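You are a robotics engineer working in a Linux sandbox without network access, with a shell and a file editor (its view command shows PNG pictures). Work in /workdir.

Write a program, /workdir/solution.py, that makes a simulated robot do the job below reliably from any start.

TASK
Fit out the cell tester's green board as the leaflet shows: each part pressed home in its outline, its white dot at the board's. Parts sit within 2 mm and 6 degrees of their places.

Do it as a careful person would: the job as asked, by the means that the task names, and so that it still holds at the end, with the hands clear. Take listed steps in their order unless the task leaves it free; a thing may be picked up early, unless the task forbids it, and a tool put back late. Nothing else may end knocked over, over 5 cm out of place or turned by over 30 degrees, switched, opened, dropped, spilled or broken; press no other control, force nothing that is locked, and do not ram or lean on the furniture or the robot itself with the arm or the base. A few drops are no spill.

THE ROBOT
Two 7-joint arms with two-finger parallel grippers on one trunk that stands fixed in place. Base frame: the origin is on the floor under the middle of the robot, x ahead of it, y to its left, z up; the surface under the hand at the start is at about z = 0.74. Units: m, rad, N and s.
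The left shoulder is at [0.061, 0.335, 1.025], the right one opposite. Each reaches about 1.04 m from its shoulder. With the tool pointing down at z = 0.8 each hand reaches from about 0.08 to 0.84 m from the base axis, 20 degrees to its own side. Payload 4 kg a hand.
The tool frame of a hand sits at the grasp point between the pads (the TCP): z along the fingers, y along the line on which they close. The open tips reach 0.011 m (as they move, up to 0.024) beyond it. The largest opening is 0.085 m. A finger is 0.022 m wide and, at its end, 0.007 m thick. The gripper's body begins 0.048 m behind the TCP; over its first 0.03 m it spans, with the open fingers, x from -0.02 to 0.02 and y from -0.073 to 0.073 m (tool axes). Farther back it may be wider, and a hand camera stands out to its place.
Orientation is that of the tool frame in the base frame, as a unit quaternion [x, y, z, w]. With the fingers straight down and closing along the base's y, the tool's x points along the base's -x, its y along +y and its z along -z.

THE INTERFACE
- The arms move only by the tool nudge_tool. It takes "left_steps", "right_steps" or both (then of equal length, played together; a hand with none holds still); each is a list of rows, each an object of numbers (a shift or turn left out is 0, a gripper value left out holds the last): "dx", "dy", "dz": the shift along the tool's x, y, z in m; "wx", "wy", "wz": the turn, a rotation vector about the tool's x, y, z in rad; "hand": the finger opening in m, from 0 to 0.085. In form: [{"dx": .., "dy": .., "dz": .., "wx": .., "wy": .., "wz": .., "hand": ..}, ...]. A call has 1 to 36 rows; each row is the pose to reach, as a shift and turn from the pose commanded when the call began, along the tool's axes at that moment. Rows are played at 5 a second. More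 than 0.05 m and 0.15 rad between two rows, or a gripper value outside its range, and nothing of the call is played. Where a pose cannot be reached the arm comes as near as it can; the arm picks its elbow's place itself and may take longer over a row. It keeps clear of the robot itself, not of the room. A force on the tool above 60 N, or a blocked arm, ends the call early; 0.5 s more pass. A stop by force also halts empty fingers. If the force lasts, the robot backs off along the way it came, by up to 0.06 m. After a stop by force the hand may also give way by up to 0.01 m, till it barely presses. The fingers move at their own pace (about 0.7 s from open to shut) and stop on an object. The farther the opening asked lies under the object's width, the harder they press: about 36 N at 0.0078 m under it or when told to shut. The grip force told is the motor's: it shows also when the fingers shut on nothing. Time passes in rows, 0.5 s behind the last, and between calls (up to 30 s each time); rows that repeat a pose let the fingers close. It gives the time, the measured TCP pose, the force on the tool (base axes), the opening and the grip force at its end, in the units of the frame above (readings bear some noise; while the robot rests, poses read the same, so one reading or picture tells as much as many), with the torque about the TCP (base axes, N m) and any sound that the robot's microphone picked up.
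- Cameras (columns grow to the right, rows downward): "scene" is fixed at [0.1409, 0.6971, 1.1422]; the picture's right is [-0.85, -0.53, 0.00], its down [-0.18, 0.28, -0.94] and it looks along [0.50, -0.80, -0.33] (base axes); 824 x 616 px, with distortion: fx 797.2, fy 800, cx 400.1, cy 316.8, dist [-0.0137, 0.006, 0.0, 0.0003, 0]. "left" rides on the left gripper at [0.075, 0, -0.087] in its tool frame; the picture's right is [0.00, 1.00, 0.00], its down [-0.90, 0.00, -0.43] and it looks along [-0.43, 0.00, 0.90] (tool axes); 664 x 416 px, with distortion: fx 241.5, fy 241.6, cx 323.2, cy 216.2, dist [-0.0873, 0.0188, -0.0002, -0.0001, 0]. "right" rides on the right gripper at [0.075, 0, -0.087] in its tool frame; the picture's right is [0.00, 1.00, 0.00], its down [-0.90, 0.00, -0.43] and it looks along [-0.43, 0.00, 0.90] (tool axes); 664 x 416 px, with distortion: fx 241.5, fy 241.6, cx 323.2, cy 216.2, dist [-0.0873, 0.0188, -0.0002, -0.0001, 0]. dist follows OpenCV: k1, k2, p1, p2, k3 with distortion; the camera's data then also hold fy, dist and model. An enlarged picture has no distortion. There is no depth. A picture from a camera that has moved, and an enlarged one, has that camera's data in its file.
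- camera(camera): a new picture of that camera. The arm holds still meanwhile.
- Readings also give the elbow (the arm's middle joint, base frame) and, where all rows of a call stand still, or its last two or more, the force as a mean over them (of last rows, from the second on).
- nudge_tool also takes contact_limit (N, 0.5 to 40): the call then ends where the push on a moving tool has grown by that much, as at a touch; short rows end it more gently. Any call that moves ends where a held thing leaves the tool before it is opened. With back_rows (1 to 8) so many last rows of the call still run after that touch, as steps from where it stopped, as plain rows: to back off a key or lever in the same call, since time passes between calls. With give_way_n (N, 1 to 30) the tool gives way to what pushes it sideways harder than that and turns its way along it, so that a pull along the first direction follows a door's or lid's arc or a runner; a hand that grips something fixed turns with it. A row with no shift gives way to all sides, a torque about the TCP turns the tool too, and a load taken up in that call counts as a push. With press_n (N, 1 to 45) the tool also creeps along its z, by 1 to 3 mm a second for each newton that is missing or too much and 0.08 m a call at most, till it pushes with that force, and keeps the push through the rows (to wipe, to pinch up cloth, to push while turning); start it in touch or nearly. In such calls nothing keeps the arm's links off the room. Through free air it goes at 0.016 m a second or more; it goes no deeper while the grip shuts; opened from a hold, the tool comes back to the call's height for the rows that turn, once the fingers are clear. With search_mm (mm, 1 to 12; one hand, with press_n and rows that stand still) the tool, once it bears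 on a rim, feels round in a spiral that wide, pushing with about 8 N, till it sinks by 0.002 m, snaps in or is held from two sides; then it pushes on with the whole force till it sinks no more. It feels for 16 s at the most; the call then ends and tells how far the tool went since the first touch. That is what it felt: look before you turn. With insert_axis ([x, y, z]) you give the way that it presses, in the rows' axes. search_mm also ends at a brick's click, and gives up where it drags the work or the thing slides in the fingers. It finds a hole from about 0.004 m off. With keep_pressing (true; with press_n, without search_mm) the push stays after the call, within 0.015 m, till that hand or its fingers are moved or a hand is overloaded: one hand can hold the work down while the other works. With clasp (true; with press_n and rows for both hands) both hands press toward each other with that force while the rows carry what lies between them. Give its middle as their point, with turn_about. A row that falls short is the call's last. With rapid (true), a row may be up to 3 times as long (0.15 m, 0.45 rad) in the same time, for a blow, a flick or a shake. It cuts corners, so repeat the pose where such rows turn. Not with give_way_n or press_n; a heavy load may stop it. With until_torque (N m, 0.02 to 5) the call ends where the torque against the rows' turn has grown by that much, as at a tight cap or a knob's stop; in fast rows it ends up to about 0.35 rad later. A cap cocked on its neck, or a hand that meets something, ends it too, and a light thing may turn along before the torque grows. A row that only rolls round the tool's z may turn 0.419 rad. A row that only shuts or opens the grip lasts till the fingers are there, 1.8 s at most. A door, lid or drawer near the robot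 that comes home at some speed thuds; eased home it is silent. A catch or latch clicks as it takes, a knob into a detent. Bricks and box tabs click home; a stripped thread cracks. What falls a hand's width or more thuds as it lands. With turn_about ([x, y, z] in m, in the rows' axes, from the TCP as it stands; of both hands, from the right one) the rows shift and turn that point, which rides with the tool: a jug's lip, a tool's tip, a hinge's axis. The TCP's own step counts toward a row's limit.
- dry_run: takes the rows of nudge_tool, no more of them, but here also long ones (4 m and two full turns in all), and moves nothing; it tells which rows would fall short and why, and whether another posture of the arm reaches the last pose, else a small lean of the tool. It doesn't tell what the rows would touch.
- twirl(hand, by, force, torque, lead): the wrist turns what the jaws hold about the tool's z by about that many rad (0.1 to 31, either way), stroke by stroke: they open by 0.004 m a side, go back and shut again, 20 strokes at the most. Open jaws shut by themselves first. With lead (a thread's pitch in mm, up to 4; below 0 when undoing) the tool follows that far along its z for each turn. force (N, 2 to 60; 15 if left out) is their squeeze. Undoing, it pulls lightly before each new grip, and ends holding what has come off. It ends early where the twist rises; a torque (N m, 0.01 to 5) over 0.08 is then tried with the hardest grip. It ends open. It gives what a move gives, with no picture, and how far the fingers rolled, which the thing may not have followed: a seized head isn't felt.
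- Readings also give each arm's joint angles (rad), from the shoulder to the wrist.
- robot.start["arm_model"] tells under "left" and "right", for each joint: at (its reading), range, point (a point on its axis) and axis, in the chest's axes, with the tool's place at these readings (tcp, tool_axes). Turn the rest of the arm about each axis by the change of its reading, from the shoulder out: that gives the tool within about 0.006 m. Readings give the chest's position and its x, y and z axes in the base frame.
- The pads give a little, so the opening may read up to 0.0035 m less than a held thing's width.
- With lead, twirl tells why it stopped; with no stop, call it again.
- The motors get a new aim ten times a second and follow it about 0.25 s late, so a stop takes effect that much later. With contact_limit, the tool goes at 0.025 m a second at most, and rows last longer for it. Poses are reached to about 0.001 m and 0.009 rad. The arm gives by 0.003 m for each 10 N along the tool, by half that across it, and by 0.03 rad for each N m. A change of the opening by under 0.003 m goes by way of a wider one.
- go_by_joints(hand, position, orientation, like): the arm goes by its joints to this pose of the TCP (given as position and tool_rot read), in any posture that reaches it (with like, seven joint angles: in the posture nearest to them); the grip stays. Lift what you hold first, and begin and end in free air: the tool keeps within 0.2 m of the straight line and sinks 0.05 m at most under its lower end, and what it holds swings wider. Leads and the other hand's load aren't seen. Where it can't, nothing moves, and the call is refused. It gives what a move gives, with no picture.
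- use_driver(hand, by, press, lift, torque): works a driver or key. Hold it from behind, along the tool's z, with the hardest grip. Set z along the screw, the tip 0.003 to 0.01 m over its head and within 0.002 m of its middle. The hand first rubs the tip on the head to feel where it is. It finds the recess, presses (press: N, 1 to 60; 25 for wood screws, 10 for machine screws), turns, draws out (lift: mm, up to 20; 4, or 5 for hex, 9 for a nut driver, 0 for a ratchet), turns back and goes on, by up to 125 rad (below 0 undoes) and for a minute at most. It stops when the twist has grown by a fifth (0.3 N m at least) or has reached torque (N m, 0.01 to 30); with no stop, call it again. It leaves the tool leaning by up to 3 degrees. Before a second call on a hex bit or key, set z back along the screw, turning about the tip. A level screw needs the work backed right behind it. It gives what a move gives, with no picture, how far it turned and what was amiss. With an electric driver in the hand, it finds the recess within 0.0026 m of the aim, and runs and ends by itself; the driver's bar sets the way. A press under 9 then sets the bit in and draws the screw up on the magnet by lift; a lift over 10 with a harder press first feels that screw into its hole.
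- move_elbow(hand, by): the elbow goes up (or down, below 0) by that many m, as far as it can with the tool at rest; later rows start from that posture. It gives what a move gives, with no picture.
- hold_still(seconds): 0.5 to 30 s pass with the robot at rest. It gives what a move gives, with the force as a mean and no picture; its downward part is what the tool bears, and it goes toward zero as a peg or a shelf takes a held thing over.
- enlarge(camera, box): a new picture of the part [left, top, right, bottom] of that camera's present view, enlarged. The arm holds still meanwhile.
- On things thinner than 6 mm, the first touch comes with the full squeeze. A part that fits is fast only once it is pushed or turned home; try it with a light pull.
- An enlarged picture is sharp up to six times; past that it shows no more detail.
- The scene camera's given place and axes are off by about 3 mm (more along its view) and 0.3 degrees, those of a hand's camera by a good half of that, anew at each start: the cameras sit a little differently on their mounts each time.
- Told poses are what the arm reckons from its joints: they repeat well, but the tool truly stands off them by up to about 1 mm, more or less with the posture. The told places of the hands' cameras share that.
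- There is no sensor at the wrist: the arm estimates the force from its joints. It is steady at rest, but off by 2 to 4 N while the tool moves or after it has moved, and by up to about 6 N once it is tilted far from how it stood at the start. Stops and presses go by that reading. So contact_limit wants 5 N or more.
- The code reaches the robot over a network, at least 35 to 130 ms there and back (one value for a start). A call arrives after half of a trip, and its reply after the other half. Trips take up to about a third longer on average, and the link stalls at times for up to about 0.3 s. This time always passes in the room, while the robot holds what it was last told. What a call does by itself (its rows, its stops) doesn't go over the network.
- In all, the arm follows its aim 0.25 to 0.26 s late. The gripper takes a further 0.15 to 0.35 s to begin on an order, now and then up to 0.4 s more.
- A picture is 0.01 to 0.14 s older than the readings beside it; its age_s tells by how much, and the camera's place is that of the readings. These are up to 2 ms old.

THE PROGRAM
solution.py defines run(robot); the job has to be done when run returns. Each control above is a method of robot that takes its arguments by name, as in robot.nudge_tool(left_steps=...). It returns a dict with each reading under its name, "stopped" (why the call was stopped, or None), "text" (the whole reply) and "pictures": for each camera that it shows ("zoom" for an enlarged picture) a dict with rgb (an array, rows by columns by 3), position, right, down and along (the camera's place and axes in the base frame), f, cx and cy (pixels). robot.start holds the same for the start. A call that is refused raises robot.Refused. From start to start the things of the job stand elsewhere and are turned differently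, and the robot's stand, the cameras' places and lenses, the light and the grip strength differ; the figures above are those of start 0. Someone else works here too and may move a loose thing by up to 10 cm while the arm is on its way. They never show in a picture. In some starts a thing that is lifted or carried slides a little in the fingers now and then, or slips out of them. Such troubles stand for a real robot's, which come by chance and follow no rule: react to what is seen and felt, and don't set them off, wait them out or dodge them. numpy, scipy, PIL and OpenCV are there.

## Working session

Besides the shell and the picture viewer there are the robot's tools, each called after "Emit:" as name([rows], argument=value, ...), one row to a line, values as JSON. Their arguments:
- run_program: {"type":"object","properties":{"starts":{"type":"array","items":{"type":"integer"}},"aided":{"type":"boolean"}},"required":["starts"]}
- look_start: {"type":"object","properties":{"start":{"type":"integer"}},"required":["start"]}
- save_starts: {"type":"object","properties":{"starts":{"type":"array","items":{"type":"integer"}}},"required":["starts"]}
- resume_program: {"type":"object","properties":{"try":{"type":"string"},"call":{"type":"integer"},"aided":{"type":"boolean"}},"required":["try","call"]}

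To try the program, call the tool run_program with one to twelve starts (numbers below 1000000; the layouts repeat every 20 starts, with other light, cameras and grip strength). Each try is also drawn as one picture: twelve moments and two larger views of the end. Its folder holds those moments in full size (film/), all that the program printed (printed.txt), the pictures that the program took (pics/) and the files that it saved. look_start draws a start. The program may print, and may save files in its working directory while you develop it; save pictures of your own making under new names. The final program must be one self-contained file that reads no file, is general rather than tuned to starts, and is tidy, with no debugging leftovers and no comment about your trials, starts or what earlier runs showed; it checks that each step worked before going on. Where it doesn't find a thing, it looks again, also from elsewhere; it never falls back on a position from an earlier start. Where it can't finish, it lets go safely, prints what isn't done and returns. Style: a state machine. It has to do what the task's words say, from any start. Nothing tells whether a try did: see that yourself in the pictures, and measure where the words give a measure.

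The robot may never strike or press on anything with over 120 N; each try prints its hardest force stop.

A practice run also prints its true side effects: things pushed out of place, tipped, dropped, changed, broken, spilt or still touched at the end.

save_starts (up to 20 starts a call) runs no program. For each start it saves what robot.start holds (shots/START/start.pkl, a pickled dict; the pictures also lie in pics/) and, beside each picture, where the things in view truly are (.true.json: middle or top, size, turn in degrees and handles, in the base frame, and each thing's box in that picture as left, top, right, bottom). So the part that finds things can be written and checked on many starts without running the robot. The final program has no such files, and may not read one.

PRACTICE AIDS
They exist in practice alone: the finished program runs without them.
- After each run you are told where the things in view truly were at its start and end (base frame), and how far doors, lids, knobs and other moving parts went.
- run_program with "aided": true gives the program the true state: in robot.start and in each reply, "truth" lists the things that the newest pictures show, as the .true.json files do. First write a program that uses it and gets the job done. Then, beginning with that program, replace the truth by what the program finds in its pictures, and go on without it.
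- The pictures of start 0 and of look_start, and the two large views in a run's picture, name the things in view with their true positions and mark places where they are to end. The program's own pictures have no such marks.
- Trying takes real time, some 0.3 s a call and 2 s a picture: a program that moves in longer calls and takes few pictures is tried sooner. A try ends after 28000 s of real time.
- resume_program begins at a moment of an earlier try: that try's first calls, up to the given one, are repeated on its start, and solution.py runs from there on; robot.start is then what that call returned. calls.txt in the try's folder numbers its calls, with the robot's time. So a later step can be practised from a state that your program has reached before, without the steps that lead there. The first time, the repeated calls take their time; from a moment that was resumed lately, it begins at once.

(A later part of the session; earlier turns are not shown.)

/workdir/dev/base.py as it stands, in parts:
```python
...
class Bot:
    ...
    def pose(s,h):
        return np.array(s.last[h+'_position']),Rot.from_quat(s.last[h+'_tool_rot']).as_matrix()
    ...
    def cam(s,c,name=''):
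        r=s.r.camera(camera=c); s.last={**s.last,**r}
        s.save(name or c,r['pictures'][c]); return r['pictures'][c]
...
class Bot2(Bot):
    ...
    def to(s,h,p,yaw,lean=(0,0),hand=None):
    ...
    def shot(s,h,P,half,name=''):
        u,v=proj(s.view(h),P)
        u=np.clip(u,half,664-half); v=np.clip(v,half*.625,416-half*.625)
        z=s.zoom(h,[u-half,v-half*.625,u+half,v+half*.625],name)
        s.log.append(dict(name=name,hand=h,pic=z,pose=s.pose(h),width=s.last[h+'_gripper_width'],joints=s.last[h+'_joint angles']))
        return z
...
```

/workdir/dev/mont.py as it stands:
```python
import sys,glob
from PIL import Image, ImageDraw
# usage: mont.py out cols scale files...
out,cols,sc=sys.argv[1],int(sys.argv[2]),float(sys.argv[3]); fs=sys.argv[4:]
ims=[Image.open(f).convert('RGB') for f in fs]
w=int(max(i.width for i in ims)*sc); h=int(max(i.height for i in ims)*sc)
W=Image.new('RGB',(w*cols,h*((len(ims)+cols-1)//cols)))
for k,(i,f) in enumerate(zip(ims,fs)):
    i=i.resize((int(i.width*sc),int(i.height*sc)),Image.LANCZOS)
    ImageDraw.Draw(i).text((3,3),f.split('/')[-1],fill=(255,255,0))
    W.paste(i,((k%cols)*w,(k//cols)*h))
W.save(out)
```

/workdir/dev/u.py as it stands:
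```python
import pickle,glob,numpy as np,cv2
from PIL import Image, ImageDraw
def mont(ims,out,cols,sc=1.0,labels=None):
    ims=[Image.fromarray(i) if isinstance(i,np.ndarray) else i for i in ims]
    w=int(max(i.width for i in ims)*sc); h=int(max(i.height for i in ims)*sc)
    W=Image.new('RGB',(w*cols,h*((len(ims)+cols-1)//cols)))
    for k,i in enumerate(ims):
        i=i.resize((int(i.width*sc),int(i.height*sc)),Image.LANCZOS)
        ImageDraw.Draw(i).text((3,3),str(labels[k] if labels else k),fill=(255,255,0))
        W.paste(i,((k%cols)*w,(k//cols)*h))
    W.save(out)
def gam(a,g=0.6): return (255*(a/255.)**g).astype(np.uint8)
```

View /workdir/v/a.png

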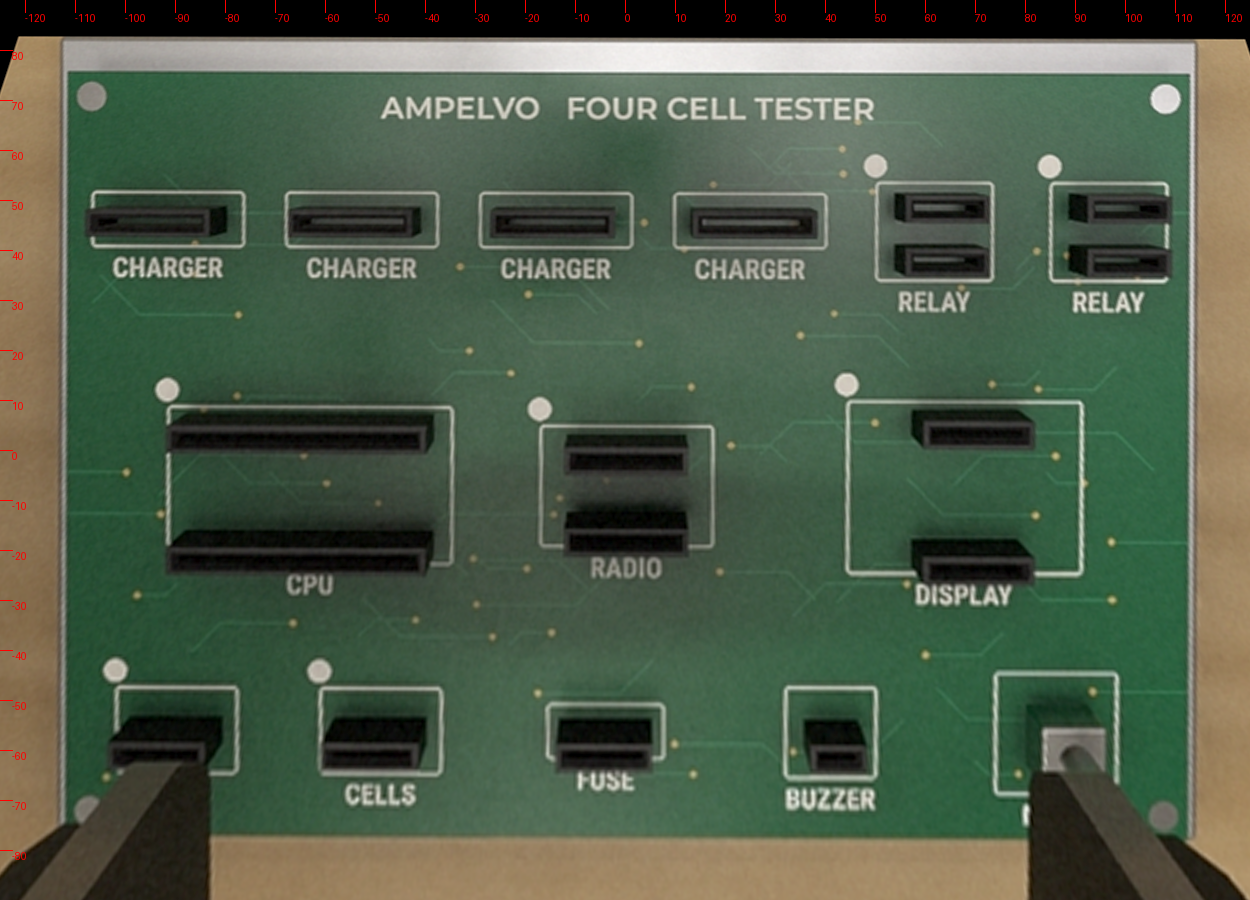

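```bash
cd /workdir; cat > dev/e3.py <<'E'
def run(robot):
    b=Bot2(robot); rad=math.radians
    def note(r): return [l for l in r['text'].split('\n') if not l.startswith(('left_','right_','chest','t:'))]
    H=np.array([0.48,0,0.90])
    b.to('right',[0.45,-0.3,1.0],rad(-90))
    b.to('left',H+[0,0.1,0.05],rad(180),hand=0.02)
    b.to('left',H,rad(180),hand=0.02)
    b.to('right',H+[0,-0.16,0.0],rad(-270),(rad(60),0))
    b.shot('right',H+[0,0,0.06],250,'side')
    b.to('left',H,rad(270),hand=0.02)
    b.shot('right',H+[0,0,0.06],250,'side')
    b.to('left',H,rad(90),hand=0.02)
    b.shot('right',H+[0,0,0.06],250,'side')
    b.shot('right',H+[0,0,0.0],90,'side')
    b.to('left',H,rad(90),hand=0.06)
    b.shot('right',H+[0,0,0.06],250,'side')
    b.to('right',H+[0,-0.2,0.1],rad(-180),(rad(45),0),hand=0.025)
    b.to('left',H,rad(270),(rad(-45),0),hand=0.02)
    print(b.last['left_joint angles'],b.last['right_joint angles'],note(b.last))
    pA,RA=b.pose('left'); u=np.array([0,-.7071,.7071]); C=pA+RA[:,2]*0.018
    for gap in (0.05,0.02,0.01,0.005,0.002):
        t=C+u*(0.011+0.024+gap)
        b.to('right',t,rad(-180),(rad(45),0),hand=0.013)
        print(gap,np.round(b.pose('right')[0]-t,4),b.last['right_wrist_force'],b.last['stopped'])
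    b.shot('right',C,100,'hand'); b.shot('left',C,100,'hand'); b.cam('scene')
    # interleaved: A opened to 30, B goes between the fingers
    b.to('left',pA,rad(270),(rad(-45),0),hand=0.028)
    for gap in (-0.003,-0.008):
        t=C+u*(0.011+0.024+gap)
        b.to('right',t,rad(-180),(rad(45),0),hand=0.013)
        print(gap,np.round(b.pose('right')[0]-t,4),b.last['right_wrist_force'],b.last['stopped'])
    b.shot('right',C,100,'hand')
    b.to('right',C+u*0.15,rad(-180),(rad(45),0))
    # small steps: how well are they followed
    for d in (0.0002,0.0002,0.0005,-0.0002,-0.0005,0.001):
        p0,R0=b.pose('right')
        b.last={**b.last,**robot.nudge_tool(right_steps=[dict(dx=d,wz=d*10)]*2)}
        p1,R1=b.pose('right')
        print(d,np.round(R0.T@(p1-p0),4),np.round(Rot.from_matrix(R0.T@R1).as_rotvec(),4))
    r=robot.dry_run(right_steps=[dict(dx=0.0,dz=0.3),dict(dz=1.0)]); print(r.keys(),r['text'])
    pickle.dump(b.log,open('log.pkl','wb'))
E
cat dev/base.py dev/e3.py > solution.py
```

```text
(no output)
```

Emit:
run_program(starts=[9,5])

```text
start 9: the program ran to its end; ended at 56 s after 34 calls; force stops 0; side effects: none; picture: runs/006_start9/film.png
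truly, at the start (base frame, m): processor module middle [0.703, 0.259, 0.747], turned -120.0 degrees; relay middle [0.468, 0.25, 0.757], turned 179.0 degrees; charger card middle [0.614, 0.224, 0.763], turned -92.0 degrees; charger card middle [0.561, 0.364, 0.763], turned -92.0 degrees; terminal plug middle [0.44, 0.307, 0.746], turned 115.0 degrees; fuse middle [0.465, 0.198, 0.748], turned -123.0 degrees; buzzer middle [0.641, 0.455, 0.748], turned 53.0 degrees; display module middle [0.424, -0.133, 0.746], turned -9.0 degrees; radio module middle [0.599, -0.368, 0.746], turned 85.0 degrees; relay middle [0.536, -0.339, 0.757], turned 91.0 degrees; charger card middle [0.56, -0.174, 0.763], turned -90.0 degrees; charger card middle [0.56, -0.248, 0.763], turned -90.0 degrees; terminal plug middle [0.694, -0.229, 0.746], turned 129.0 degrees; knurled knob middle [0.453, -0.007, 0.748], turned 39.0 degrees; second module board middle [0.56, -0.24, 0.747], turned -90.0 degrees; green main board middle [0.6, 0.03, 0.759], turned -90.0 degrees
truly, at the end (base frame, m): processor module middle [0.703, 0.259, 0.747], turned -120.0 degrees; relay middle [0.468, 0.25, 0.757], turned 179.0 degrees; charger card middle [0.614, 0.224, 0.763], turned -92.0 degrees; charger card middle [0.561, 0.364, 0.763], turned -92.0 degrees; terminal plug middle [0.44, 0.307, 0.746], turned 115.0 degrees; fuse middle [0.465, 0.198, 0.748], turned -123.0 degrees; buzzer middle [0.641, 0.455, 0.748], turned 53.0 degrees; display module middle [0.424, -0.133, 0.746], turned -9.0 degrees; radio module middle [0.599, -0.368, 0.746], turned 85.0 degrees; relay middle [0.536, -0.339, 0.757], turned 91.0 degrees; charger card middle [0.56, -0.174, 0.763], turned -90.0 degrees; charger card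 middle [0.56, -0.248, 0.763], turned -90.0 degrees; terminal plug middle [0.694, -0.229, 0.746], turned 129.0 degrees; knurled knob middle [0.453, -0.007, 0.748], turned 39.0 degrees; green main board middle [0.6, 0.03, 0.759], turned -90.0 degrees; second module board middle [0.56, -0.24, 0.747], turned -90.0 degrees
[-0.112, 0.698, -0.55, 1.855, -0.813, 0.576, -1.189] [-0.323, 0.442, -0.161, 1.77, -0.754, 1.215, 0.548] ["left joints allow a turn about the tool's z of: [5.934, -2.094]"]
0.05 [-0.0006  0.0001  0.    ] [-2.6, -1.2, 1.5] None
0.02 [ 0.0004 -0.0001  0.    ] [-2.9, -1.2, 0.8] None
0.01 [ 0.0005  0.0002 -0.0001] [-3.1, -0.7, 1.5] None
0.005 [-0.0002 -0.0003  0.    ] [-2.0, -1.0, 1.8] None
0.002 [-0.     -0.0003 -0.    ] [-1.4, -1.9, 1.5] None
-0.003 [-0.0006  0.0007  0.0001] [-2.3, -1.7, 2.6] None
-0.008 [ 0.0008 -0.0012 -0.0002] [-2.3, -0.8, 2.4] None
0.0002 [-0.     -0.0001  0.0004] [-0.     -0.0018  0.0008]
0.0002 [ 0.001   0.0002 -0.0004] [0. 0. 0.]
0.0005 [-0.0001 -0.0001 -0.0001] [-0.      0.0068  0.0059]
-0.0002 [-0.      0.0001  0.0001] [0. 0. 0.]
-0.0005 [-0.0008 -0.0003  0.0002] [ 0.     -0.0068 -0.0059]
0.001 [0.0011 0.0001 0.0005] [-0.0026  0.0009  0.0126]
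dict_keys(['stopped', 'text', 'right hand would fall short', 'pictures']) right hand would fall short: row 2 (row 2: the arm would meet the other arm; short by 0.675 m and 0.0 rad; no clear posture reaches the last pose from here)

start 5: the program ran to its end; ended at 55 s after 34 calls; force stops 0; side effects: none; picture: runs/006_start5/film.png
truly, at the start (base frame, m): processor module middle [0.552, 0.172, 0.747], turned 74.0 degrees; relay middle [0.619, 0.05, 0.751], turned -158.0 degrees; charger card middle [0.778, 0.091, 0.763], turned -92.0 degrees; charger card middle [0.724, 0.231, 0.763], turned -92.0 degrees; terminal plug middle [0.688, 0.165, 0.752], turned -58.0 degrees; fuse middle [0.609, -0.032, 0.743], turned 132.0 degrees; buzzer middle [0.654, 0.02, 0.748], turned 12.0 degrees; display module middle [0.559, -0.285, 0.746], turned 27.0 degrees; radio module middle [0.861, -0.365, 0.746], turned 78.0 degrees; relay middle [0.574, -0.397, 0.751], turned 62.0 degrees; charger card middle [0.724, -0.329, 0.763], turned -92.0 degrees; charger card middle [0.722, -0.403, 0.763], turned -92.0 degrees; terminal plug middle [0.635, -0.093, 0.746], turned 13.0 degrees; knurled knob middle [0.718, -0.365, 0.754], turned -89.0 degrees; first module board middle [0.722, 0.165, 0.747], turned -92.0 degrees
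truly, at the end (base frame, m): processor module middle [0.552, 0.172, 0.747], turned 74.0 degrees; relay middle [0.619, 0.05, 0.751], turned -158.0 degrees; charger card middle [0.778, 0.091, 0.763], turned -92.0 degrees; charger card middle [0.724, 0.231, 0.763], turned -92.0 degrees; terminal plug middle [0.688, 0.165, 0.752], turned -58.0 degrees; fuse middle [0.609, -0.032, 0.743], turned 132.0 degrees; buzzer middle [0.654, 0.02, 0.748], turned 12.0 degrees; display module middle [0.559, -0.285, 0.746], turned 27.0 degrees; radio module middle [0.861, -0.365, 0.746], turned 78.0 degrees; relay middle [0.574, -0.397, 0.751], turned 62.0 degrees; charger card middle [0.724, -0.329, 0.763], turned -92.0 degrees; charger card middle [0.722, -0.403, 0.763], turned -92.0 degrees; terminal plug middle [0.635, -0.093, 0.746], turned 13.0 degrees; knurled knob middle [0.718, -0.365, 0.754], turned -89.0 degrees; green main board middle [0.75, -0.12, 0.759], turned -90.0 degrees; first module board middle [0.722, 0.165, 0.747], turned -92.0 degrees
[0.178, 0.62, -0.115, 1.874, -1.127, 0.777, -0.946] [-0.579, 0.499, -0.529, 1.759, -0.609, 1.114, 0.421] ["left joints allow a turn about the tool's z of: [5.934, -2.094]"]
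0.05 [ 0.0004 -0.0001 -0.0006] [-0.2, -0.9, -0.1] None
0.02 [-0.0003  0.      0.0002] [-0.6, -0.7, 0.4] None
0.01 [-0.0002 -0.0004  0.0007] [-2.0, -0.4, 0.7] None
0.005 [ 0.0005  0.0005 -0.0005] [-1.1, 0.3, 0.6] None
0.002 [-0.0002 -0.0001  0.0002] [0.6, 0.5, 0.1] None
-0.003 [-0.0005 -0.0001  0.0001] [-0.9, -0.1, 0.2] None
-0.008 [ 0.0003  0.0002 -0.0004] [-0.8, -0.5, -0.3] None
0.0002 [0.0001 0.0001 0.    ] [0. 0. 0.]
0.0002 [-0.0001 -0.0001 -0.0001] [-0.     0.006  0.004]
0.0005 [ 0.0009  0.0001 -0.0001] [-0.     -0.0059  0.0067]
-0.0002 [-0.     -0.0001 -0.0001] [0. 0. 0.]
-0.0005 [-0.0012  0.0003 -0.0003] [ 0.      0.0066 -0.0049]
0.001 [ 0.0013 -0.0002  0.0001] [-0.     -0.0066  0.0049]
dict_keys(['stopped', 'text', 'right hand would fall short', 'pictures']) right hand would fall short: row 2 (row 2: the arm would meet the other arm; short by 0.675 m and 0.0 rad; no clear posture reaches the last pose from here)
```

```bash
cd /workdir; ls runs; python3 - <<'E'
import sys; sys.path.insert(0,'dev')
from u import *
L=pickle.load(open(sorted(glob.glob('runs/*start9/log.pkl'))[-1],'rb'))
mont([gam(e['pic']['rgb']) for e in L],'v/a.png',3,0.8)
E
```

```text
002_start1
003_start1
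004_start1
005_start9
006_start5
006_start9
```

View /workdir/v/a.png

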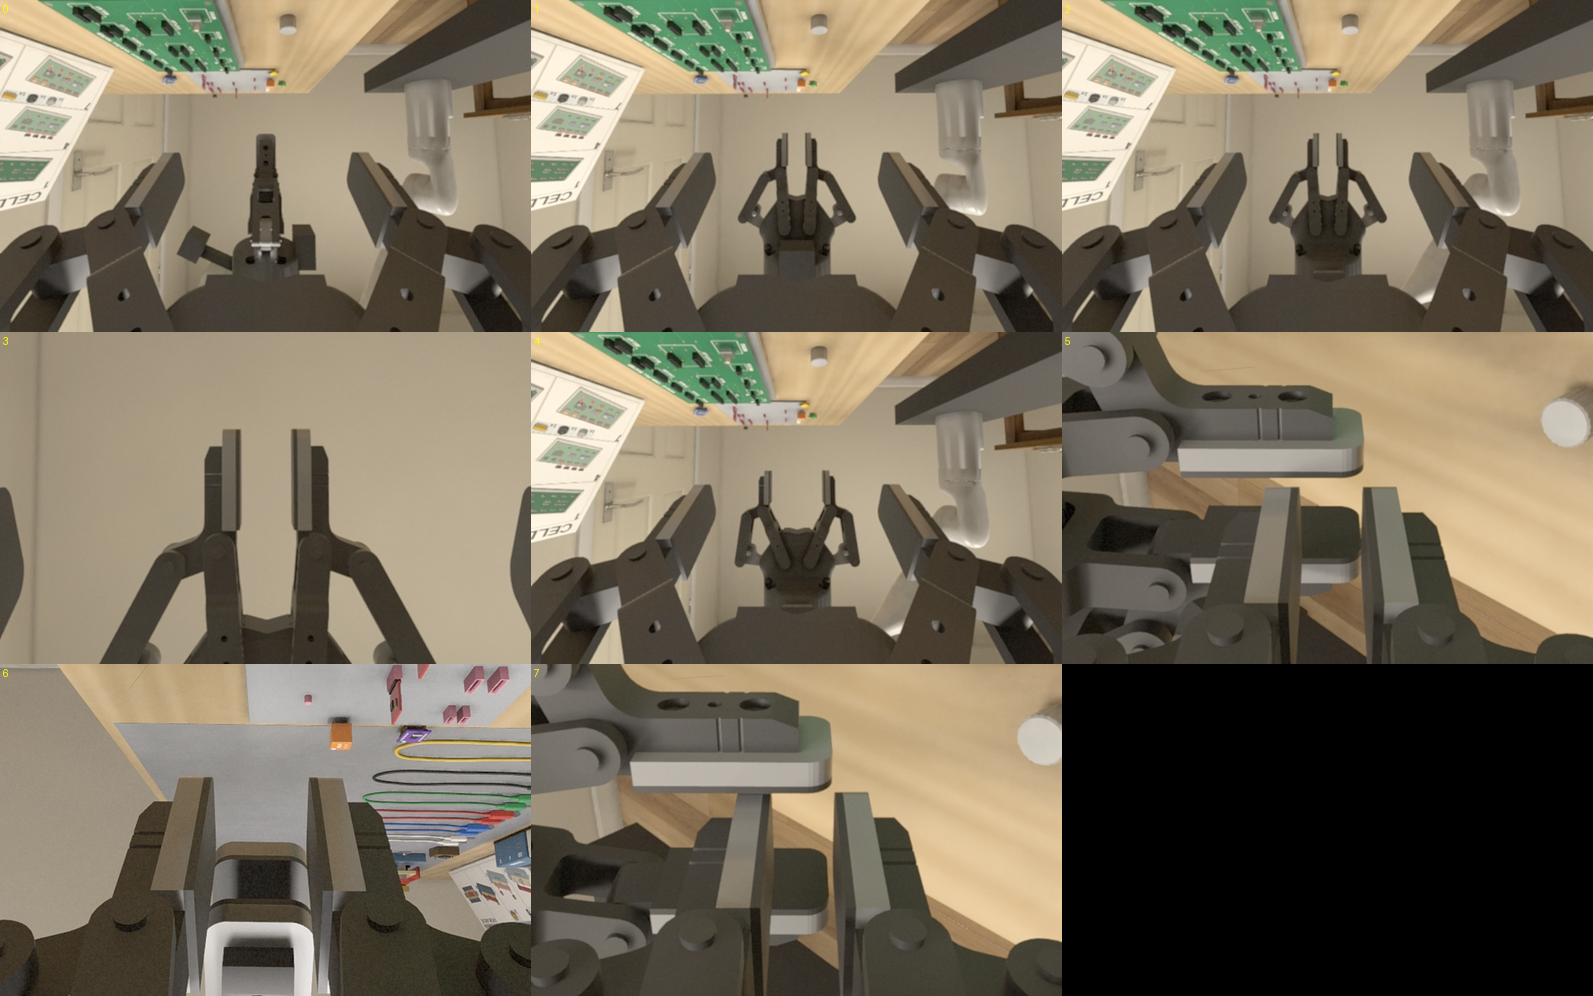

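```bash
cd /workdir; ls -l --time-style=full-iso runs/006_start*/printed.txt runs/006_start*/log.pkl runs/006_start*/pics/000_left.png; python3 dev/mont.py v/b.png 2 0.8 runs/006_start9/pics/*scene.png
```

```text
-rw-r--r-- 1 agent agent 6618515 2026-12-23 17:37:40.699560636 +0000 runs/006_start5/log.pkl
-rw-r--r-- 1 agent agent  400997 1970-01-01 00:00:00.000000000 +0000 runs/006_start5/pics/000_left.png
-rw-r--r-- 1 agent agent    1106 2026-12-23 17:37:40.697713003 +0000 runs/006_start5/printed.txt
-rw-r--r-- 1 agent agent 6618515 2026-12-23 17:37:39.463477911 +0000 runs/006_start9/log.pkl
-rw-r--r-- 1 agent agent  402524 1970-01-01 00:00:00.000000000 +0000 runs/006_start9/pics/000_left.png
-rw-r--r-- 1 agent agent    1110 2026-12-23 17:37:39.459880659 +0000 runs/006_start9/printed.txt
```

```bash
cd /workdir; mkdir -p src; cat > src/10_geometry.py <<'E'
# ---------------------------------------------------------------- geometry

MM = 0.001
DEG = math.pi / 180
EX, EY, EZ = np.eye(3)


def unit(v):
    v = np.asarray(v, float)
    return v / np.maximum(np.linalg.norm(v, axis=-1, keepdims=True), 1e-12)


def turn(vector):
    return Rotation.from_rotvec(vector).as_matrix()


def turn_vector(matrix):
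    return Rotation.from_matrix(matrix).as_rotvec()


def frame(rotation=None, position=(0, 0, 0)):
    pose = np.eye(4)
    if rotation is not None:
        pose[:3, :3] = rotation
    pose[:3, 3] = position
    return pose


def inverse(pose):
    return frame(pose[:3, :3].T, -pose[:3, :3].T @ pose[:3, 3])


def apply(pose, points):
    return np.asarray(points, float) @ pose[:3, :3].T + pose[:3, 3]


def shifted(pose, by):
    return frame(pose[:3, :3], pose[:3, 3] + by)


def turned(pose, vector, about):
    rotation = turn(vector)
    return frame(rotation, about - rotation @ about) @ pose


def swing(a, b):
    """The shortest turn that takes direction a to direction b, as a rotation vector."""
    axis = np.cross(a, b)
    sine = np.linalg.norm(axis)
    if sine < 1e-9:
        return np.zeros(3) if a @ b > 0 else math.pi * unit(np.cross(a, [0.3, 0.5, 0.8]))
    return axis / sine * math.atan2(sine, a @ b)


def gap(a, b):
    """Distance and angle between two poses."""
    return np.linalg.norm(a[:3, 3] - b[:3, 3]), np.linalg.norm(turn_vector(a[:3, :3].T @ b[:3, :3]))


class Boxes:
    """A set of oriented boxes."""

    def __init__(self, poses=(), halves=()):
        self.poses = np.reshape(poses, (-1, 4, 4)).astype(float)
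        self.halves = np.reshape(halves, (-1, 3)).astype(float)

    @staticmethod
    def between(*corner_pairs):
        """Boxes along the axes, from pairs of opposite corners in mm."""
        pairs = np.array(corner_pairs, float) * MM
        return Boxes([frame(None, p.mean(0)) for p in pairs], abs(pairs[:, 1] - pairs[:, 0]) / 2)

    def __len__(self):
        return len(self.halves)

    def __add__(self, other):
        return Boxes(np.concatenate([self.poses, other.poses]), np.concatenate([self.halves, other.halves]))

    def __getitem__(self, chosen):
        return Boxes(self.poses[chosen], self.halves[chosen])

    def at(self, pose):
        return Boxes(pose @ self.poses, self.halves)

    def grown(self, by):
        return Boxes(self.poses, np.maximum(self.halves + by, 1e-5))

    def corners(self):
        signs = np.array(list(itertools.product((-1, 1), repeat=3)))
        local = signs * self.halves[:, None]
        return local @ self.poses[:, :3, :3].transpose(0, 2, 1) + self.poses[:, None, :3, 3]

    def distances(self, points):
        """Distance of each point to each box."""
        local = (np.reshape(points, (1, -1, 3)) - self.poses[:, None, :3, 3]) @ self.poses[:, :3, :3]
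        return np.linalg.norm(np.maximum(abs(local) - self.halves[:, None], 0), axis=-1).T

    def near(self, point, radius):
        return self[self.distances(point)[0] < radius] if len(self) else self

    def hide(self, points, eye):
        """Tells for each point whether a box lies between it and the eye."""
        if not len(self) or not len(points):
            return np.zeros(len(points), bool)
        axes, centres = self.poses[:, :3, :3], self.poses[:, None, :3, 3]
        start = (points[None] - centres) @ axes
        ray = (eye - centres) @ axes - start
        ray[abs(ray) < 1e-12] = 1e-12
        middle, reach = -start / ray, self.halves[:, None] / abs(ray)
        enter, leave = (middle - reach).max(2), (middle + reach).min(2)
        return ((enter < leave) & (leave > 0) & (enter < 1)).any(0)

    def clearance(self, other, enough=0.03):
        """A lower bound of the distance to another set of boxes; below 0 where they overlap."""
        if not len(self) or not len(other):
            return enough
        near = other.distances(self.poses[:, :3, 3]) < (np.linalg.norm(self.halves, axis=1) + enough)[:, None]
        i, j = np.nonzero(near)
        if not len(i):
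            return enough
        a, b = self.poses[i, :3, :3].transpose(0, 2, 1), other.poses[j, :3, :3].transpose(0, 2, 1)
        crossed = np.cross(a[:, :, None], b[:, None] + 1e-5).reshape(-1, 9, 3)
        axes = np.concatenate([a, b, unit(crossed)], 1)
        apart = abs(axes @ (other.poses[j, :3, 3] - self.poses[i, :3, 3])[..., None])
        apart -= abs(axes @ a.transpose(0, 2, 1)) @ self.halves[i][..., None]
        apart -= abs(axes @ b.transpose(0, 2, 1)) @ other.halves[j][..., None]
        return min(enough, apart.max(1).min())


E
cat > src/00_head.py <<'E'
"""Fits out the cell tester's green board."""

import functools
import itertools
import math

import cv2
import numpy as np
from scipy.spatial.transform import Rotation

E
cat > src/20_shape.py <<'E'
# ---------------------------------------------------------------- models of things

class Shape:
    """What a thing looks like: points on its edges and on its faces, and the boxes that fill it.

    It is built in mm. An edge row holds the point, its tangent, the normals of the two faces that
    meet there, the radius of the rounding, the side (for the outline of a round body), and the
    contrast (+1 for a light mark, -1 for a dark one, 0 for an edge of the body).
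    """

    def __init__(self, step=1.0):
        self.step = step
        self.edges = np.zeros((0, 15))
        self.skin = np.zeros((0, 6))
        self.colours = np.zeros(0, "U8")
        self.solid = Boxes()

    def add_edge(self, points, tangent, a, b, radius=0.0, side=0, contrast=0):
        columns = [np.broadcast_to(c, points.shape) for c in (points * MM, tangent, a, b, (radius * MM, side, contrast))]
        self.edges = np.vstack([self.edges, np.hstack(columns)])

    def add_skin(self, points, normal, colour):
        rows = np.hstack([points * MM, np.broadcast_to(normal, points.shape)])
        self.skin = np.vstack([self.skin, rows])
        self.colours = np.concatenate([self.colours, [colour] * len(rows)])

    def ticks(self, length, step=None):
        count = max(1, round(length / (step or self.step) + 0.0137))
        return (np.arange(count) + 0.5) / count

    def along(self, start, end):
        start, end = np.array(start, float), np.array(end, float)
        return start + self.ticks(np.linalg.norm(end - start))[:, None] * (end - start)

    def patch(self, centre, u, v):
        a, b = np.meshgrid(*[2 * self.ticks(2 * np.linalg.norm(w), 1.3 * self.step) - 1 for w in (u, v)])
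        return centre + a.reshape(-1, 1) * u + b.reshape(-1, 1) * v

    def box(self, centre, size, colour, radius=0.0, foot=True):
        """A box on its foot's middle; without foot, the edges round its foot are left out."""
        half = np.array(size, float) / 2
        centre = np.array(centre, float) + half[2] * EZ
        core = half - radius
        for k in range(3):
            t, a, b = np.roll(np.eye(3), -k, 0)
            for sa, sb in itertools.product((-1, 1), repeat=2):
                if foot or min(sa * a[2], sb * b[2]) >= 0:
                    middle = centre + (sa * a + sb * b) * core
                    self.add_edge(self.along(middle - t * core, middle + t * core), t, sa * a, sb * b, radius)
            for sign in (-1, 1):
                self.add_skin(self.patch(centre + sign * t * half, a * core, b * core), sign * t, colour)
        self.solid += Boxes(frame(None, centre * MM), half * MM)
        return self

    def ring(self, radius):
        angles = 2 * math.pi * self.ticks(max(2 * math.pi * radius, 8 * self.step))
        return np.stack([np.cos(angles), np.sin(angles), 0 * angles], 1)

    def drum(self, foot, diameter, height, colour, radius=0.0):
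        foot, r = np.array(foot, float), diameter / 2
        out = self.ring(r)
        for z, sign in ((radius, -1), (height - radius, 1)):
            self.add_edge(foot + z * EZ + (r - radius) * out, np.cross(EZ, out), sign * EZ, out, radius)
            face = self.patch(np.zeros(3), r * EX, r * EY)
            face = face[np.linalg.norm(face, axis=1) < 0.9 * r]
            self.add_skin(foot + (z + sign * radius) * EZ + face, sign * EZ, colour)
        for side in (-1, 1):
            self.add_edge(self.along(foot + radius * EZ, foot + (height - radius) * EZ), EZ, EX, EX, r, side)
        for z in self.ticks(height, 1.5 * self.step) * height:
            self.add_skin(foot + z * EZ + r * out, out, colour)
        half = np.array([r * math.cos(math.pi / 12), r * math.sin(math.pi / 12), height / 2]) * MM
        for k in range(6):
            self.solid += Boxes(frame(turn(EZ * k * math.pi / 6), (foot + height / 2 * EZ) * MM), half)
        return self

    def pins(self, count, y, length=6.0):
        for x in (np.arange(count) - (count - 1) / 2) * 2.54:
            line = self.along((x, y, -length), (x, y, 0))
            for side in (-1, 1):
                self.add_edge(line, EZ, EX, EX, 0.38, side)
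            self.add_skin(line, np.zeros(3), "gold")
        return self

    def unpaint(self, centre, reach):
        kept = (abs(self.skin[:, :3] / MM - centre) > reach).any(1)
        self.skin, self.colours = self.skin[kept], self.colours[kept]

    def dot(self, centre, diameter, colour="white", sign=1):
        """A round mark on a face that looks up, or down for sign -1."""
        centre, out = np.array(centre, float), self.ring(diameter / 2)
        self.add_edge(centre + diameter / 2 * out, np.cross(sign * EZ, out), sign * EZ, sign * EZ,
                      contrast=-1 if colour == "black" else 1)
        self.unpaint(centre, (diameter / 2 + 0.2, diameter / 2 + 0.2, 0.1))
        self.add_skin(centre + diameter / 4 * out[:1 + int(diameter > 2) * len(out)], sign * EZ, colour)
        return self

    def panel(self, centre, u, v, contrast, colour=None, corner=0.0):
        """A rectangular mark with the half sides u and v; it looks along u x v."""
        centre, u, v = (np.array(w, float) for w in (centre, u, v))
        normal = unit(np.cross(u, v))
        for a, b in ((u, v), (v, -u), (-u, -v), (-v, u)):
            reach = b - corner * unit(b)
            self.add_edge(self.along(centre + a - reach, centre + a + reach), unit(b), normal, normal, contrast=contrast)
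        if colour:
            self.unpaint(centre, abs(u) + abs(v) + 0.2)
            self.add_skin(self.patch(centre, 0.8 * u, 0.8 * v), normal, colour)
        return self

    def outline(self, eye):
        """The edge points that face an eye: their rows, places, and the directions across them."""
        points, tangents, a, b = (self.edges[:, k:k + 3] for k in (0, 3, 6, 9))
        radius, side, contrast = self.edges[:, 12:].T
        ray = unit(eye - points)
        faces_a, faces_b = (a * ray).sum(1), (b * ray).sum(1)
        across = unit(np.cross(tangents, ray))
        rim = (faces_a > 0) != (faces_b > 0)
        across *= np.where(side != 0, side, np.where(rim, np.sign((across * (a + b)).sum(1)), 1))[:, None]
        rim |= side != 0
        points = points + radius[:, None] * np.where(rim[:, None], across, unit(a + b))
        seen = rim | (np.minimum(faces_a, faces_b) > np.where(contrast != 0, 0.2, 0.08))
        seen &= abs((tangents * ray).sum(1)) < 0.97
        rows = np.flatnonzero(seen)
        lift = 0.1 * MM + 0.5 * np.minimum(radius[rows], MM)[:, None]
        outward = np.where(rim[:, None], across, unit(a + b))[rows]
        rows = rows[~self.solid.hide(points[rows] + lift * outward + 0.3 * MM * ray[rows], eye)]
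        return rows, points[rows], across[rows], rim[rows]

    def surface(self, eye):
        """The face points that an eye sees, with their colours and how squarely they face it."""
        points, normals = self.skin[:, :3], self.skin[:, 3:]
        facing = np.where(normals.any(1), (normals * unit(eye - points)).sum(1), 0.5)
        rows = np.flatnonzero(facing > 0.15)
        rows = rows[~self.solid.hide(points[rows] + 0.15 * MM * normals[rows], eye)]
        return points[rows], self.colours[rows], facing[rows]


E
cat > src/40_view.py <<'E'
# ---------------------------------------------------------------- pictures and pose fitting

class View:
    """A picture without distortion, and where it was taken from."""

    def __init__(self, picture, mount=None, cover=None):
        axes = np.stack([picture["right"], picture["down"], picture["along"]], 1)
        u, _, v = np.linalg.svd(axes)
        self.pose = frame(u @ v, picture["position"]) @ (np.eye(4) if mount is None else mount)
        self.f, self.centre = picture["f"], np.array([picture["cx"], picture["cy"]])
        self.rgb = np.asarray(picture["rgb"], np.uint8)
        self.cover = Boxes() if cover is None else cover
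        self._slopes = {}

    @property
    def eye(self):
        return self.pose[:3, 3]

    def project(self, points):
        local = apply(inverse(self.pose), points)
        depth = np.maximum(local[..., 2], 1e-4)
        return self.centre + self.f * local[..., :2] / depth[..., None], depth

    def rays(self, pixels):
        flat = (np.asarray(pixels, float) - self.centre) / self.f
        return np.concatenate([flat, np.ones_like(flat[..., :1])], -1) @ self.pose[:3, :3].T

    def on_level(self, pixels, z):
        rays = self.rays(pixels)
        return self.eye + rays * (z - self.eye[2]) / np.minimum(rays[..., 2:], -1e-3)

    def inside(self, pixels, margin=3):
        return ((pixels > margin) & (pixels < np.array(self.rgb.shape[1::-1]) - 1 - margin)).all(-1)

    def slopes(self, blur):
        """Colour slopes along columns and rows, and the brightness that they are measured against."""
        if blur not in self._slopes:
            smooth = cv2.GaussianBlur(self.rgb.astype(np.float32), (0, 0), blur)
            scale = math.hypot(blur, 1.0) / 8
            self._slopes[blur] = (cv2.Sobel(smooth, -1, 1, 0, scale=scale), cv2.Sobel(smooth, -1, 0, 1, scale=scale),
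                                  cv2.GaussianBlur(smooth.max(2), (0, 0), 2 + blur) + 25)
        return self._slopes[blur]


def sample(image, pixels):
    grid = np.asarray(pixels, np.float32)
    flat = grid.ndim == 2
    found = cv2.remap(image, grid[:, None] if flat else grid, None, cv2.INTER_LINEAR, borderMode=cv2.BORDER_REPLICATE)
    return found[:, 0] if flat else found


def match_edges(shape, pose, view, reach, others=None):
    """Looks across each visible edge of the model for an edge in the picture.

    Gives the model's rows, their places, the directions in which the picture measures them,
    how far off the found edges lie in those directions, and how clear they are (0 to 1).
    """
    rows, points, across, _ = shape.outline(apply(inverse(pose), view.eye))
    points, across = apply(pose, points), across @ pose[:3, :3].T
    pixels, depth = view.project(points)
    kept = view.inside(pixels)
    kept[kept] = ~(view.cover if others is None else view.cover + others).hide(points[kept], view.eye)
    rows, points, across, pixels, depth = (a[kept] for a in (rows, points, across, pixels, depth))
    if not len(rows):
        return rows, points, points, depth, depth
    tangent = unit(view.project(points + 1e-4 * shape.edges[rows, 3:6] @ pose[:3, :3].T)[0] - pixels)
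    normal = tangent[:, ::-1] * (1, -1)
    normal *= np.sign(((view.project(points + 1e-4 * across)[0] - pixels) * normal).sum(1))[:, None]

    size = depth / view.f
    span = max(2.5, reach / np.median(size))
    steps = np.linspace(-span, span, 2 * min(12, math.ceil(span / 0.7)) + 1)
    by_column, by_row, level = view.slopes(1.0 if span < 10 else 2.0)
    grid = pixels[:, None] + steps[:, None] * normal[:, None]
    du, dv = sample(by_column, grid), sample(by_row, grid)
    slope = du * normal[:, None, :1] + dv * normal[:, None, 1:]
    aslant = np.linalg.norm(du * tangent[:, None, :1] + dv * tangent[:, None, 1:], axis=2)
    contrast = shape.edges[rows, 14:]
    height = np.where(contrast != 0, np.maximum(-contrast * slope.sum(2), 0) / math.sqrt(3), np.linalg.norm(slope, axis=2))
    strength = np.maximum(height - aslant, 0) / sample(level, grid)
    clarity = strength ** 2 / (strength ** 2 + 0.035 ** 2)
    peak = np.zeros(height.shape, bool)
    peak[:, 1:-1] = (height[:, 1:-1] > height[:, :-2]) & (height[:, 1:-1] >= height[:, 2:])
    merit = peak * clarity * np.exp(-(steps / span) ** 2)
    n, k = np.arange(len(rows)), np.clip(merit.argmax(1), 1, len(steps) - 2)
    before, top, after = height[n, k - 1], height[n, k], height[n, k + 1]
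    fine = np.clip(0.5 * (after - before) / np.maximum(2 * top - before - after, 1e-6), -0.5, 0.5)
    offset = (steps[k] + fine * (steps[1] - steps[0])) * size
    flat = (pixels - view.centre) / view.f
    direction = np.column_stack([normal, -(normal * flat).sum(1)]) @ view.pose[:3, :3].T
    return rows, points, direction, offset, (peak * clarity)[n, k]


def stiffness(shift, tilt, axes=None):
    """How firmly a prior holds a pose, from its spreads along and about the given axes."""
    axes = np.eye(3) if axes is None else axes
    matrix = np.zeros((6, 6))
    for k, spread in ((0, shift), (3, tilt)):
        matrix[k:k + 3, k:k + 3] = axes @ np.diag(1 / (np.ones(3) * spread) ** 2) @ axes.T
    return matrix


EDGE_SPREAD = 0.25 * MM
FREE = stiffness(0.01, 0.3)


def fit(shape, pose, views, reaches=(2.5, 1.5, 1.0, 0.6, 0.4), hold=FREE, prior=None, others=None, about=None):
    """Moves a model till its edges lie on those of the pictures; hold ties it to the prior pose."""
    prior = pose if prior is None else prior
    pivot = np.zeros(3) if about is None else apply(inverse(pose), about)
    for reach in reaches:
        found = [match_edges(shape, pose, view, reach * MM, others) for view in views]
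        _, points, direction, offset, clarity = (np.concatenate(column) for column in zip(*found))
        centre = apply(pose, pivot)
        jacobian = np.hstack([direction, np.cross(points - centre, direction)])
        pull = np.concatenate([apply(prior, pivot) - centre, turn_vector(prior[:3, :3] @ pose[:3, :3].T)])
        step = np.zeros(6)
        for scale in (0.6, 0.4, 0.25, 0.2):
            weight = clarity / (1 + ((offset - jacobian @ step) / (scale * reach * MM)) ** 2) / EDGE_SPREAD ** 2
            step = np.linalg.solve(jacobian.T @ (weight[:, None] * jacobian) + hold,
                                   jacobian.T @ (weight * offset) + hold @ pull)
        pose = shifted(turned(pose, step[3:], centre), step[:3])
    return pose


def agreement(shape, pose, views, others=None):
    """For each visible edge point, its row and how well a picture's edge lies on it (0 to 1)."""
    rows, marks = [], []
    for view in views:
        seen, _, _, offset, clarity = match_edges(shape, pose, view, 0.5 * MM, others)
        tolerance = math.hypot(0.2 * MM, 0.7 * view.project(pose[:3, 3])[1] / view.f)
        rows.append(seen)
        marks.append(clarity * np.exp(-0.5 * (offset / tolerance) ** 2))
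    return np.concatenate(rows), np.concatenate(marks)


E
cat > dev/lib.py <<'E'
import glob,sys,pickle,os
_d=os.path.dirname(os.path.dirname(os.path.abspath(__file__)))
for _f in sorted(glob.glob(_d+'/src/*.py')): exec(compile(open(_f).read(),_f,'exec'))
from u import mont,gam
np.set_printoptions(precision=2,suppress=True,linewidth=160)
def draw(view,items,sc=1,crop=None,g=0.7):
    im=cv2.resize(gam(view.rgb,g),None,fx=sc,fy=sc,interpolation=cv2.INTER_CUBIC)
    allp=[]
    for shape,pose in items:
        rows,pts,d,off,cl=match_edges(shape,pose,view,0.5*MM)
        if not len(rows): continue
        px=view.project(pts)[0]; allp.append(px)
        for p,o,c in zip(px,off,cl):
            ok=c>0.3 and abs(o)<0.25*MM
            cv2.circle(im,tuple(int(round(((x+.5)*sc-.5)*16)) for x in p),14,(0,255,255) if ok else (255,0,255),-1,cv2.LINE_AA,4)
    if crop and allp:
        a=np.vstack(allp); c=((a.min(0)+a.max(0))/2*sc).astype(int)
        im=cv2.getRectSubPix(im,crop,tuple(map(float,c)))
    return im
def dimfit(build,par,groups,fixed=(),reaches=(1.5,1,.6,.4,.4,.3),view_hold=None,sig=1.0):
    """groups: list of [pose, views]; fits the named dimensions together with the poses"""
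    names=[k for k in par if k not in fixed]; par=dict(par)
    for reach in reaches:
        sh=build(par); ds=[]
        for k in names:
            s2=build({**par,k:par[k]+1e-4})
            ds.append(s2 if s2.edges.shape==sh.edges.shape else sh)
        H=np.eye(len(names))/sig**2; g=np.zeros(len(names)); st=[]
        for G in groups:
            G[0]=fit(sh,G[0],G[1],(reach,reach),hold=FREE if len(G)<3 else G[2],prior=None if len(G)<4 else G[3])
            Js=[];Ps=[];es=[];ws=[]
            for v in G[1]:
                rows,pts,d,off,cl=match_edges(sh,G[0],v,reach*MM)
                if not len(rows): continue
                dl=d@G[0][:3,:3]
                r0,p0,ac,rim=sh.outline(apply(inverse(G[0]),v.eye)); ix=np.searchsorted(r0,rows)
                o=np.where(rim[ix,None],ac[ix],unit(sh.edges[rows,6:9]+sh.edges[rows,9:12]))
                Js.append(np.stack([(((s2.edges[rows,:3]-sh.edges[rows,:3])+o*(s2.edges[rows,12:13]-sh.edges[rows,12:13]))*dl).sum(1)/1e-4 for s2 in ds],1))
                Ps.append(np.hstack([d,np.cross(pts-G[0][:3,3],d)])); es.append(off); ws.append(cl/(1+(off/(.3*reach*MM))**2)/EDGE_SPREAD**2)
            if not Js: continue
            J,P,e,w=map(np.concatenate,(Js,Ps,es,ws))
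            A=P.T@(w[:,None]*P)+(FREE if len(G)<3 else G[2]); Bm=P.T@(w[:,None]*J)
            H+=J.T@(w[:,None]*J)-Bm.T@np.linalg.solve(A,Bm); g+=J.T@(w*e)
            st.append(np.sqrt((w*e*e).sum()/w.sum()))
        x=np.linalg.solve(H,g)
        for k,dx in zip(names,x): par[k]+=dx
    sd=np.sqrt(np.diag(np.linalg.inv(H)))
    print(' '.join(f'{k}={par[k]:.2f}'+('?' if s>0.1 else '') for k,s in zip(names,sd)),' rms',round(np.mean(st)*1e3,3))
    return par
E
cat > dev/m2.py <<'E'
from lib import *
L=pickle.load(open('runs/005_start9/log.pkl','rb'))
SL=dict(c1=(-90,46,26,6,'c'),c2=(-52,46,26,6,'c'),c3=(-14,46,26,6,'c'),c4=(24,46,26,6,'c'),r1=(60,44,19,15.5,'r'),r2=(94,44,19,15.5,'r'),
 p=(-62,-6,52,27,'p'),ra=(0,-6,30,20,'a'),d=(66,-6,42,30,'d'),t1=(-88,-54,20,13,'t'),t2=(-48,-54,20,13,'t'),f=(-4,-54,19,6,'f'),b=(40,-54,14,14,'b'),k=(84,-54,20,20,'k'))
par=dict(W=220,D=150,h=8.5,sw=5.6,mw=3.6,me=1.8,lw=0.6,dd=4.4,dx=2,dy=5,cl=24,rl=17,pl=50,al=22,dl=20,tl=18,fl=18,bl=10,rs=10.16,ps=22.86,as_=15.24,ds=25.4,kw=11,kh=6,kd=6,kt=18,scr=5.6,sx=105,sy=70)
for k,(x,y,a,b,t) in SL.items(): par.update({k+'x':x,k+'y':y,t+'W':a+4,t+'D':b+4})
def build(p):
    s=Shape(1.5)
    s.panel((0,0,0),EX*p['W']/2,EY*p['D']/2,0)
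    for k,(x,y,a,b,t) in SL.items():
        x,y=p[k+'x'],p[k+'y']; W,D=p[t+'W'],p[t+'D']
        for sg in (1,-1): s.panel((x,y,0),EX*(W+sg*p['lw'])/2,EY*(D+sg*p['lw'])/2,sg,corner=1.5)
        if t in 'rpadt': s.dot((x-W/2+2-p['dx'],y+D/2-2+p['dy'],0),p['dd'])
        if t=='k':
            s.box((x,y,0),(p['kw'],p['kw'],p['kh']),'grey'); s.drum((x,y,p['kh']),p['kd'],p['kt']-p['kh'],'grey'); continue
        sp={'r':'rs','p':'ps','a':'as_','d':'ds'}.get(t)
        for yy in ([y-p[sp]/2,y+p[sp]/2] if sp else [y]):
            s.box((x,yy,0),(p[t+'l'],p['sw'],p['h']),'black')
            s.panel((x,yy,p['h']),EX*(p[t+'l']-p['me'])/2,EY*p['mw']/2,0)
    return s
def cover(e):
    w=e['width']*500
    return Boxes.between(*[((-13,sg*(w-1),-100),(13,sg*(w+18),14)) for sg in (1,-1)],*[((-20,sg*(w-10),-100),(20,sg*(w+40),-22)) for sg in (1,-1)]).at(frame(e['pose'][1],e['pose'][0]))
T0=frame(turn(-EZ*math.pi/2),(0.6,0.03,0.7605))
G=[]
sh=build(par)
for i,e in enumerate(L):
    if e['name']!='board': continue
    v=View(e['pic'],cover=cover(e))
    T=G[i//7*7][0] if (i<28 and i%7) else T0
    if not (i<28 and i%7): T=fit(sh,T,[v],(4,3,3,2,2,1.5,1))
    G.append([T,[v]])
par=dimfit(build,par,G,fixed=('W','rax','ray','c1y'))
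par=dimfit(build,par,G,fixed=('W','rax','ray','c1y'),reaches=(.6,.4,.3))
for i in (0,1,2,7,8,14,15,21,22,28,29,30,31): print(i,(G[i][0][:3,3]-T0[:3,3])*1e3,turn_vector(G[i][0][:3,:3]@T0[:3,:3].T)/DEG)
sh=build(par)
mont([draw(G[i][1][0],[(sh,G[i][0])]) for i in (2,8,18,25)],'v/a.png',2)
pickle.dump(G,open('v/G.pkl','wb'))
E
python3 dev/m2.py
```

```text
D=150.20 h=8.00 sw=5.30 mw=3.43 me=1.97 lw=1.04 dd=5.26? dx=66.15 dy=-5.99 cl=23.37 rl=15.76 pl=48.81 al=23.40 dl=20.81 tl=18.24 fl=18.31 bl=10.64 rs=10.05 ps=22.95 as_=15.30 ds=25.48 kw=11.56 kh=7.58 kd=5.87 kt=18.25? scr=5.60? sx=105.00? sy=70.00? c1x=-90.23 cW=29.73 cD=10.63 c2x=-52.14 c2y=46.11 c3x=-14.07 c3y=46.15 c4x=24.04 c4y=46.17 r1x=60.14 r1y=44.16 rW=22.72 rD=19.12 r2x=94.25 r2y=44.17 px=-62.14 py=-6.08 pW=55.76 pD=30.70 aW=33.72 aD=23.62 dW=45.79 dD=33.70 t1x=-88.18 t1y=-54.19 tW=23.68 tD=16.66 t2x=-48.09 t2y=-54.19 fx=-4.00 fy=-54.17 fW=22.74 fD=10.67 bx=40.12 by=-54.16 bW=17.72 bD=17.69 kx=84.28 ky=-54.12 kW=23.71 kD=23.71  rms 0.084
D=150.20 h=7.96 sw=5.29 mw=3.43 me=1.99 lw=1.07 dd=5.48? dx=66.17 dy=-6.00 cl=23.37 rl=15.73 pl=48.81 al=23.42 dl=20.82 tl=18.24 fl=18.32 bl=10.65 rs=10.05 ps=22.94 as_=15.29 ds=25.48 kw=11.63 kh=7.63 kd=5.86 kt=18.24? scr=5.60? sx=105.00? sy=70.00? c1x=-90.24 cW=29.72 cD=10.62 c2x=-52.14 c2y=46.10 c3x=-14.07 c3y=46.15 c4x=24.05 c4y=46.16 r1x=60.15 r1y=44.16 rW=22.72 rD=19.09 r2x=94.27 r2y=44.17 px=-62.14 py=-6.08 pW=55.79 pD=30.67 aW=33.68 aD=23.59 dW=45.79 dD=33.66 t1x=-88.19 t1y=-54.19 tW=23.68 tD=16.66 t2x=-48.09 t2y=-54.19 fx=-4.00 fy=-54.18 fW=22.74 fD=10.69 bx=40.13 by=-54.16 bW=17.72 bD=17.68 kx=84.29 ky=-54.13 kW=23.71 kD=23.71  rms 0.084
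0 [ 1.28 -2.13  0.84] [ 0.3   0.03 -0.14]
1 [ 1.46 -2.26  0.01] [-0.23 -0.33 -0.03]
2 [ 1.62 -1.97  0.97] [ 0.48 -0.58 -0.15]
7 [ 1.89 -0.42  1.02] [ 0.09  0.11 -0.21]
8 [ 1.86 -0.46  0.28] [-0.97 -0.23 -0.13]
14 [ 0.26 -0.28  1.07] [-0.14 -0.08 -0.2 ]
15 [ 0.11 -0.29  1.42] [-0.27 -0.2  -0.1 ]
21 [-0.03 -1.81  0.86] [-0.02 -0.22 -0.2 ]
22 [-0.01 -1.89  0.89] [-0.1  -0.27 -0.15]
28 [-1.96 -0.74  2.25] [ 0.18  0.21 -0.05]
29 [0.21 1.65 2.41] [ 0.12  0.09 -0.04]
30 [ 2.21 -0.61  2.46] [ 0.15 -0.08 -0.03]
31 [ 0.48 -2.67  2.35] [ 0.02  0.02 -0.01]
```

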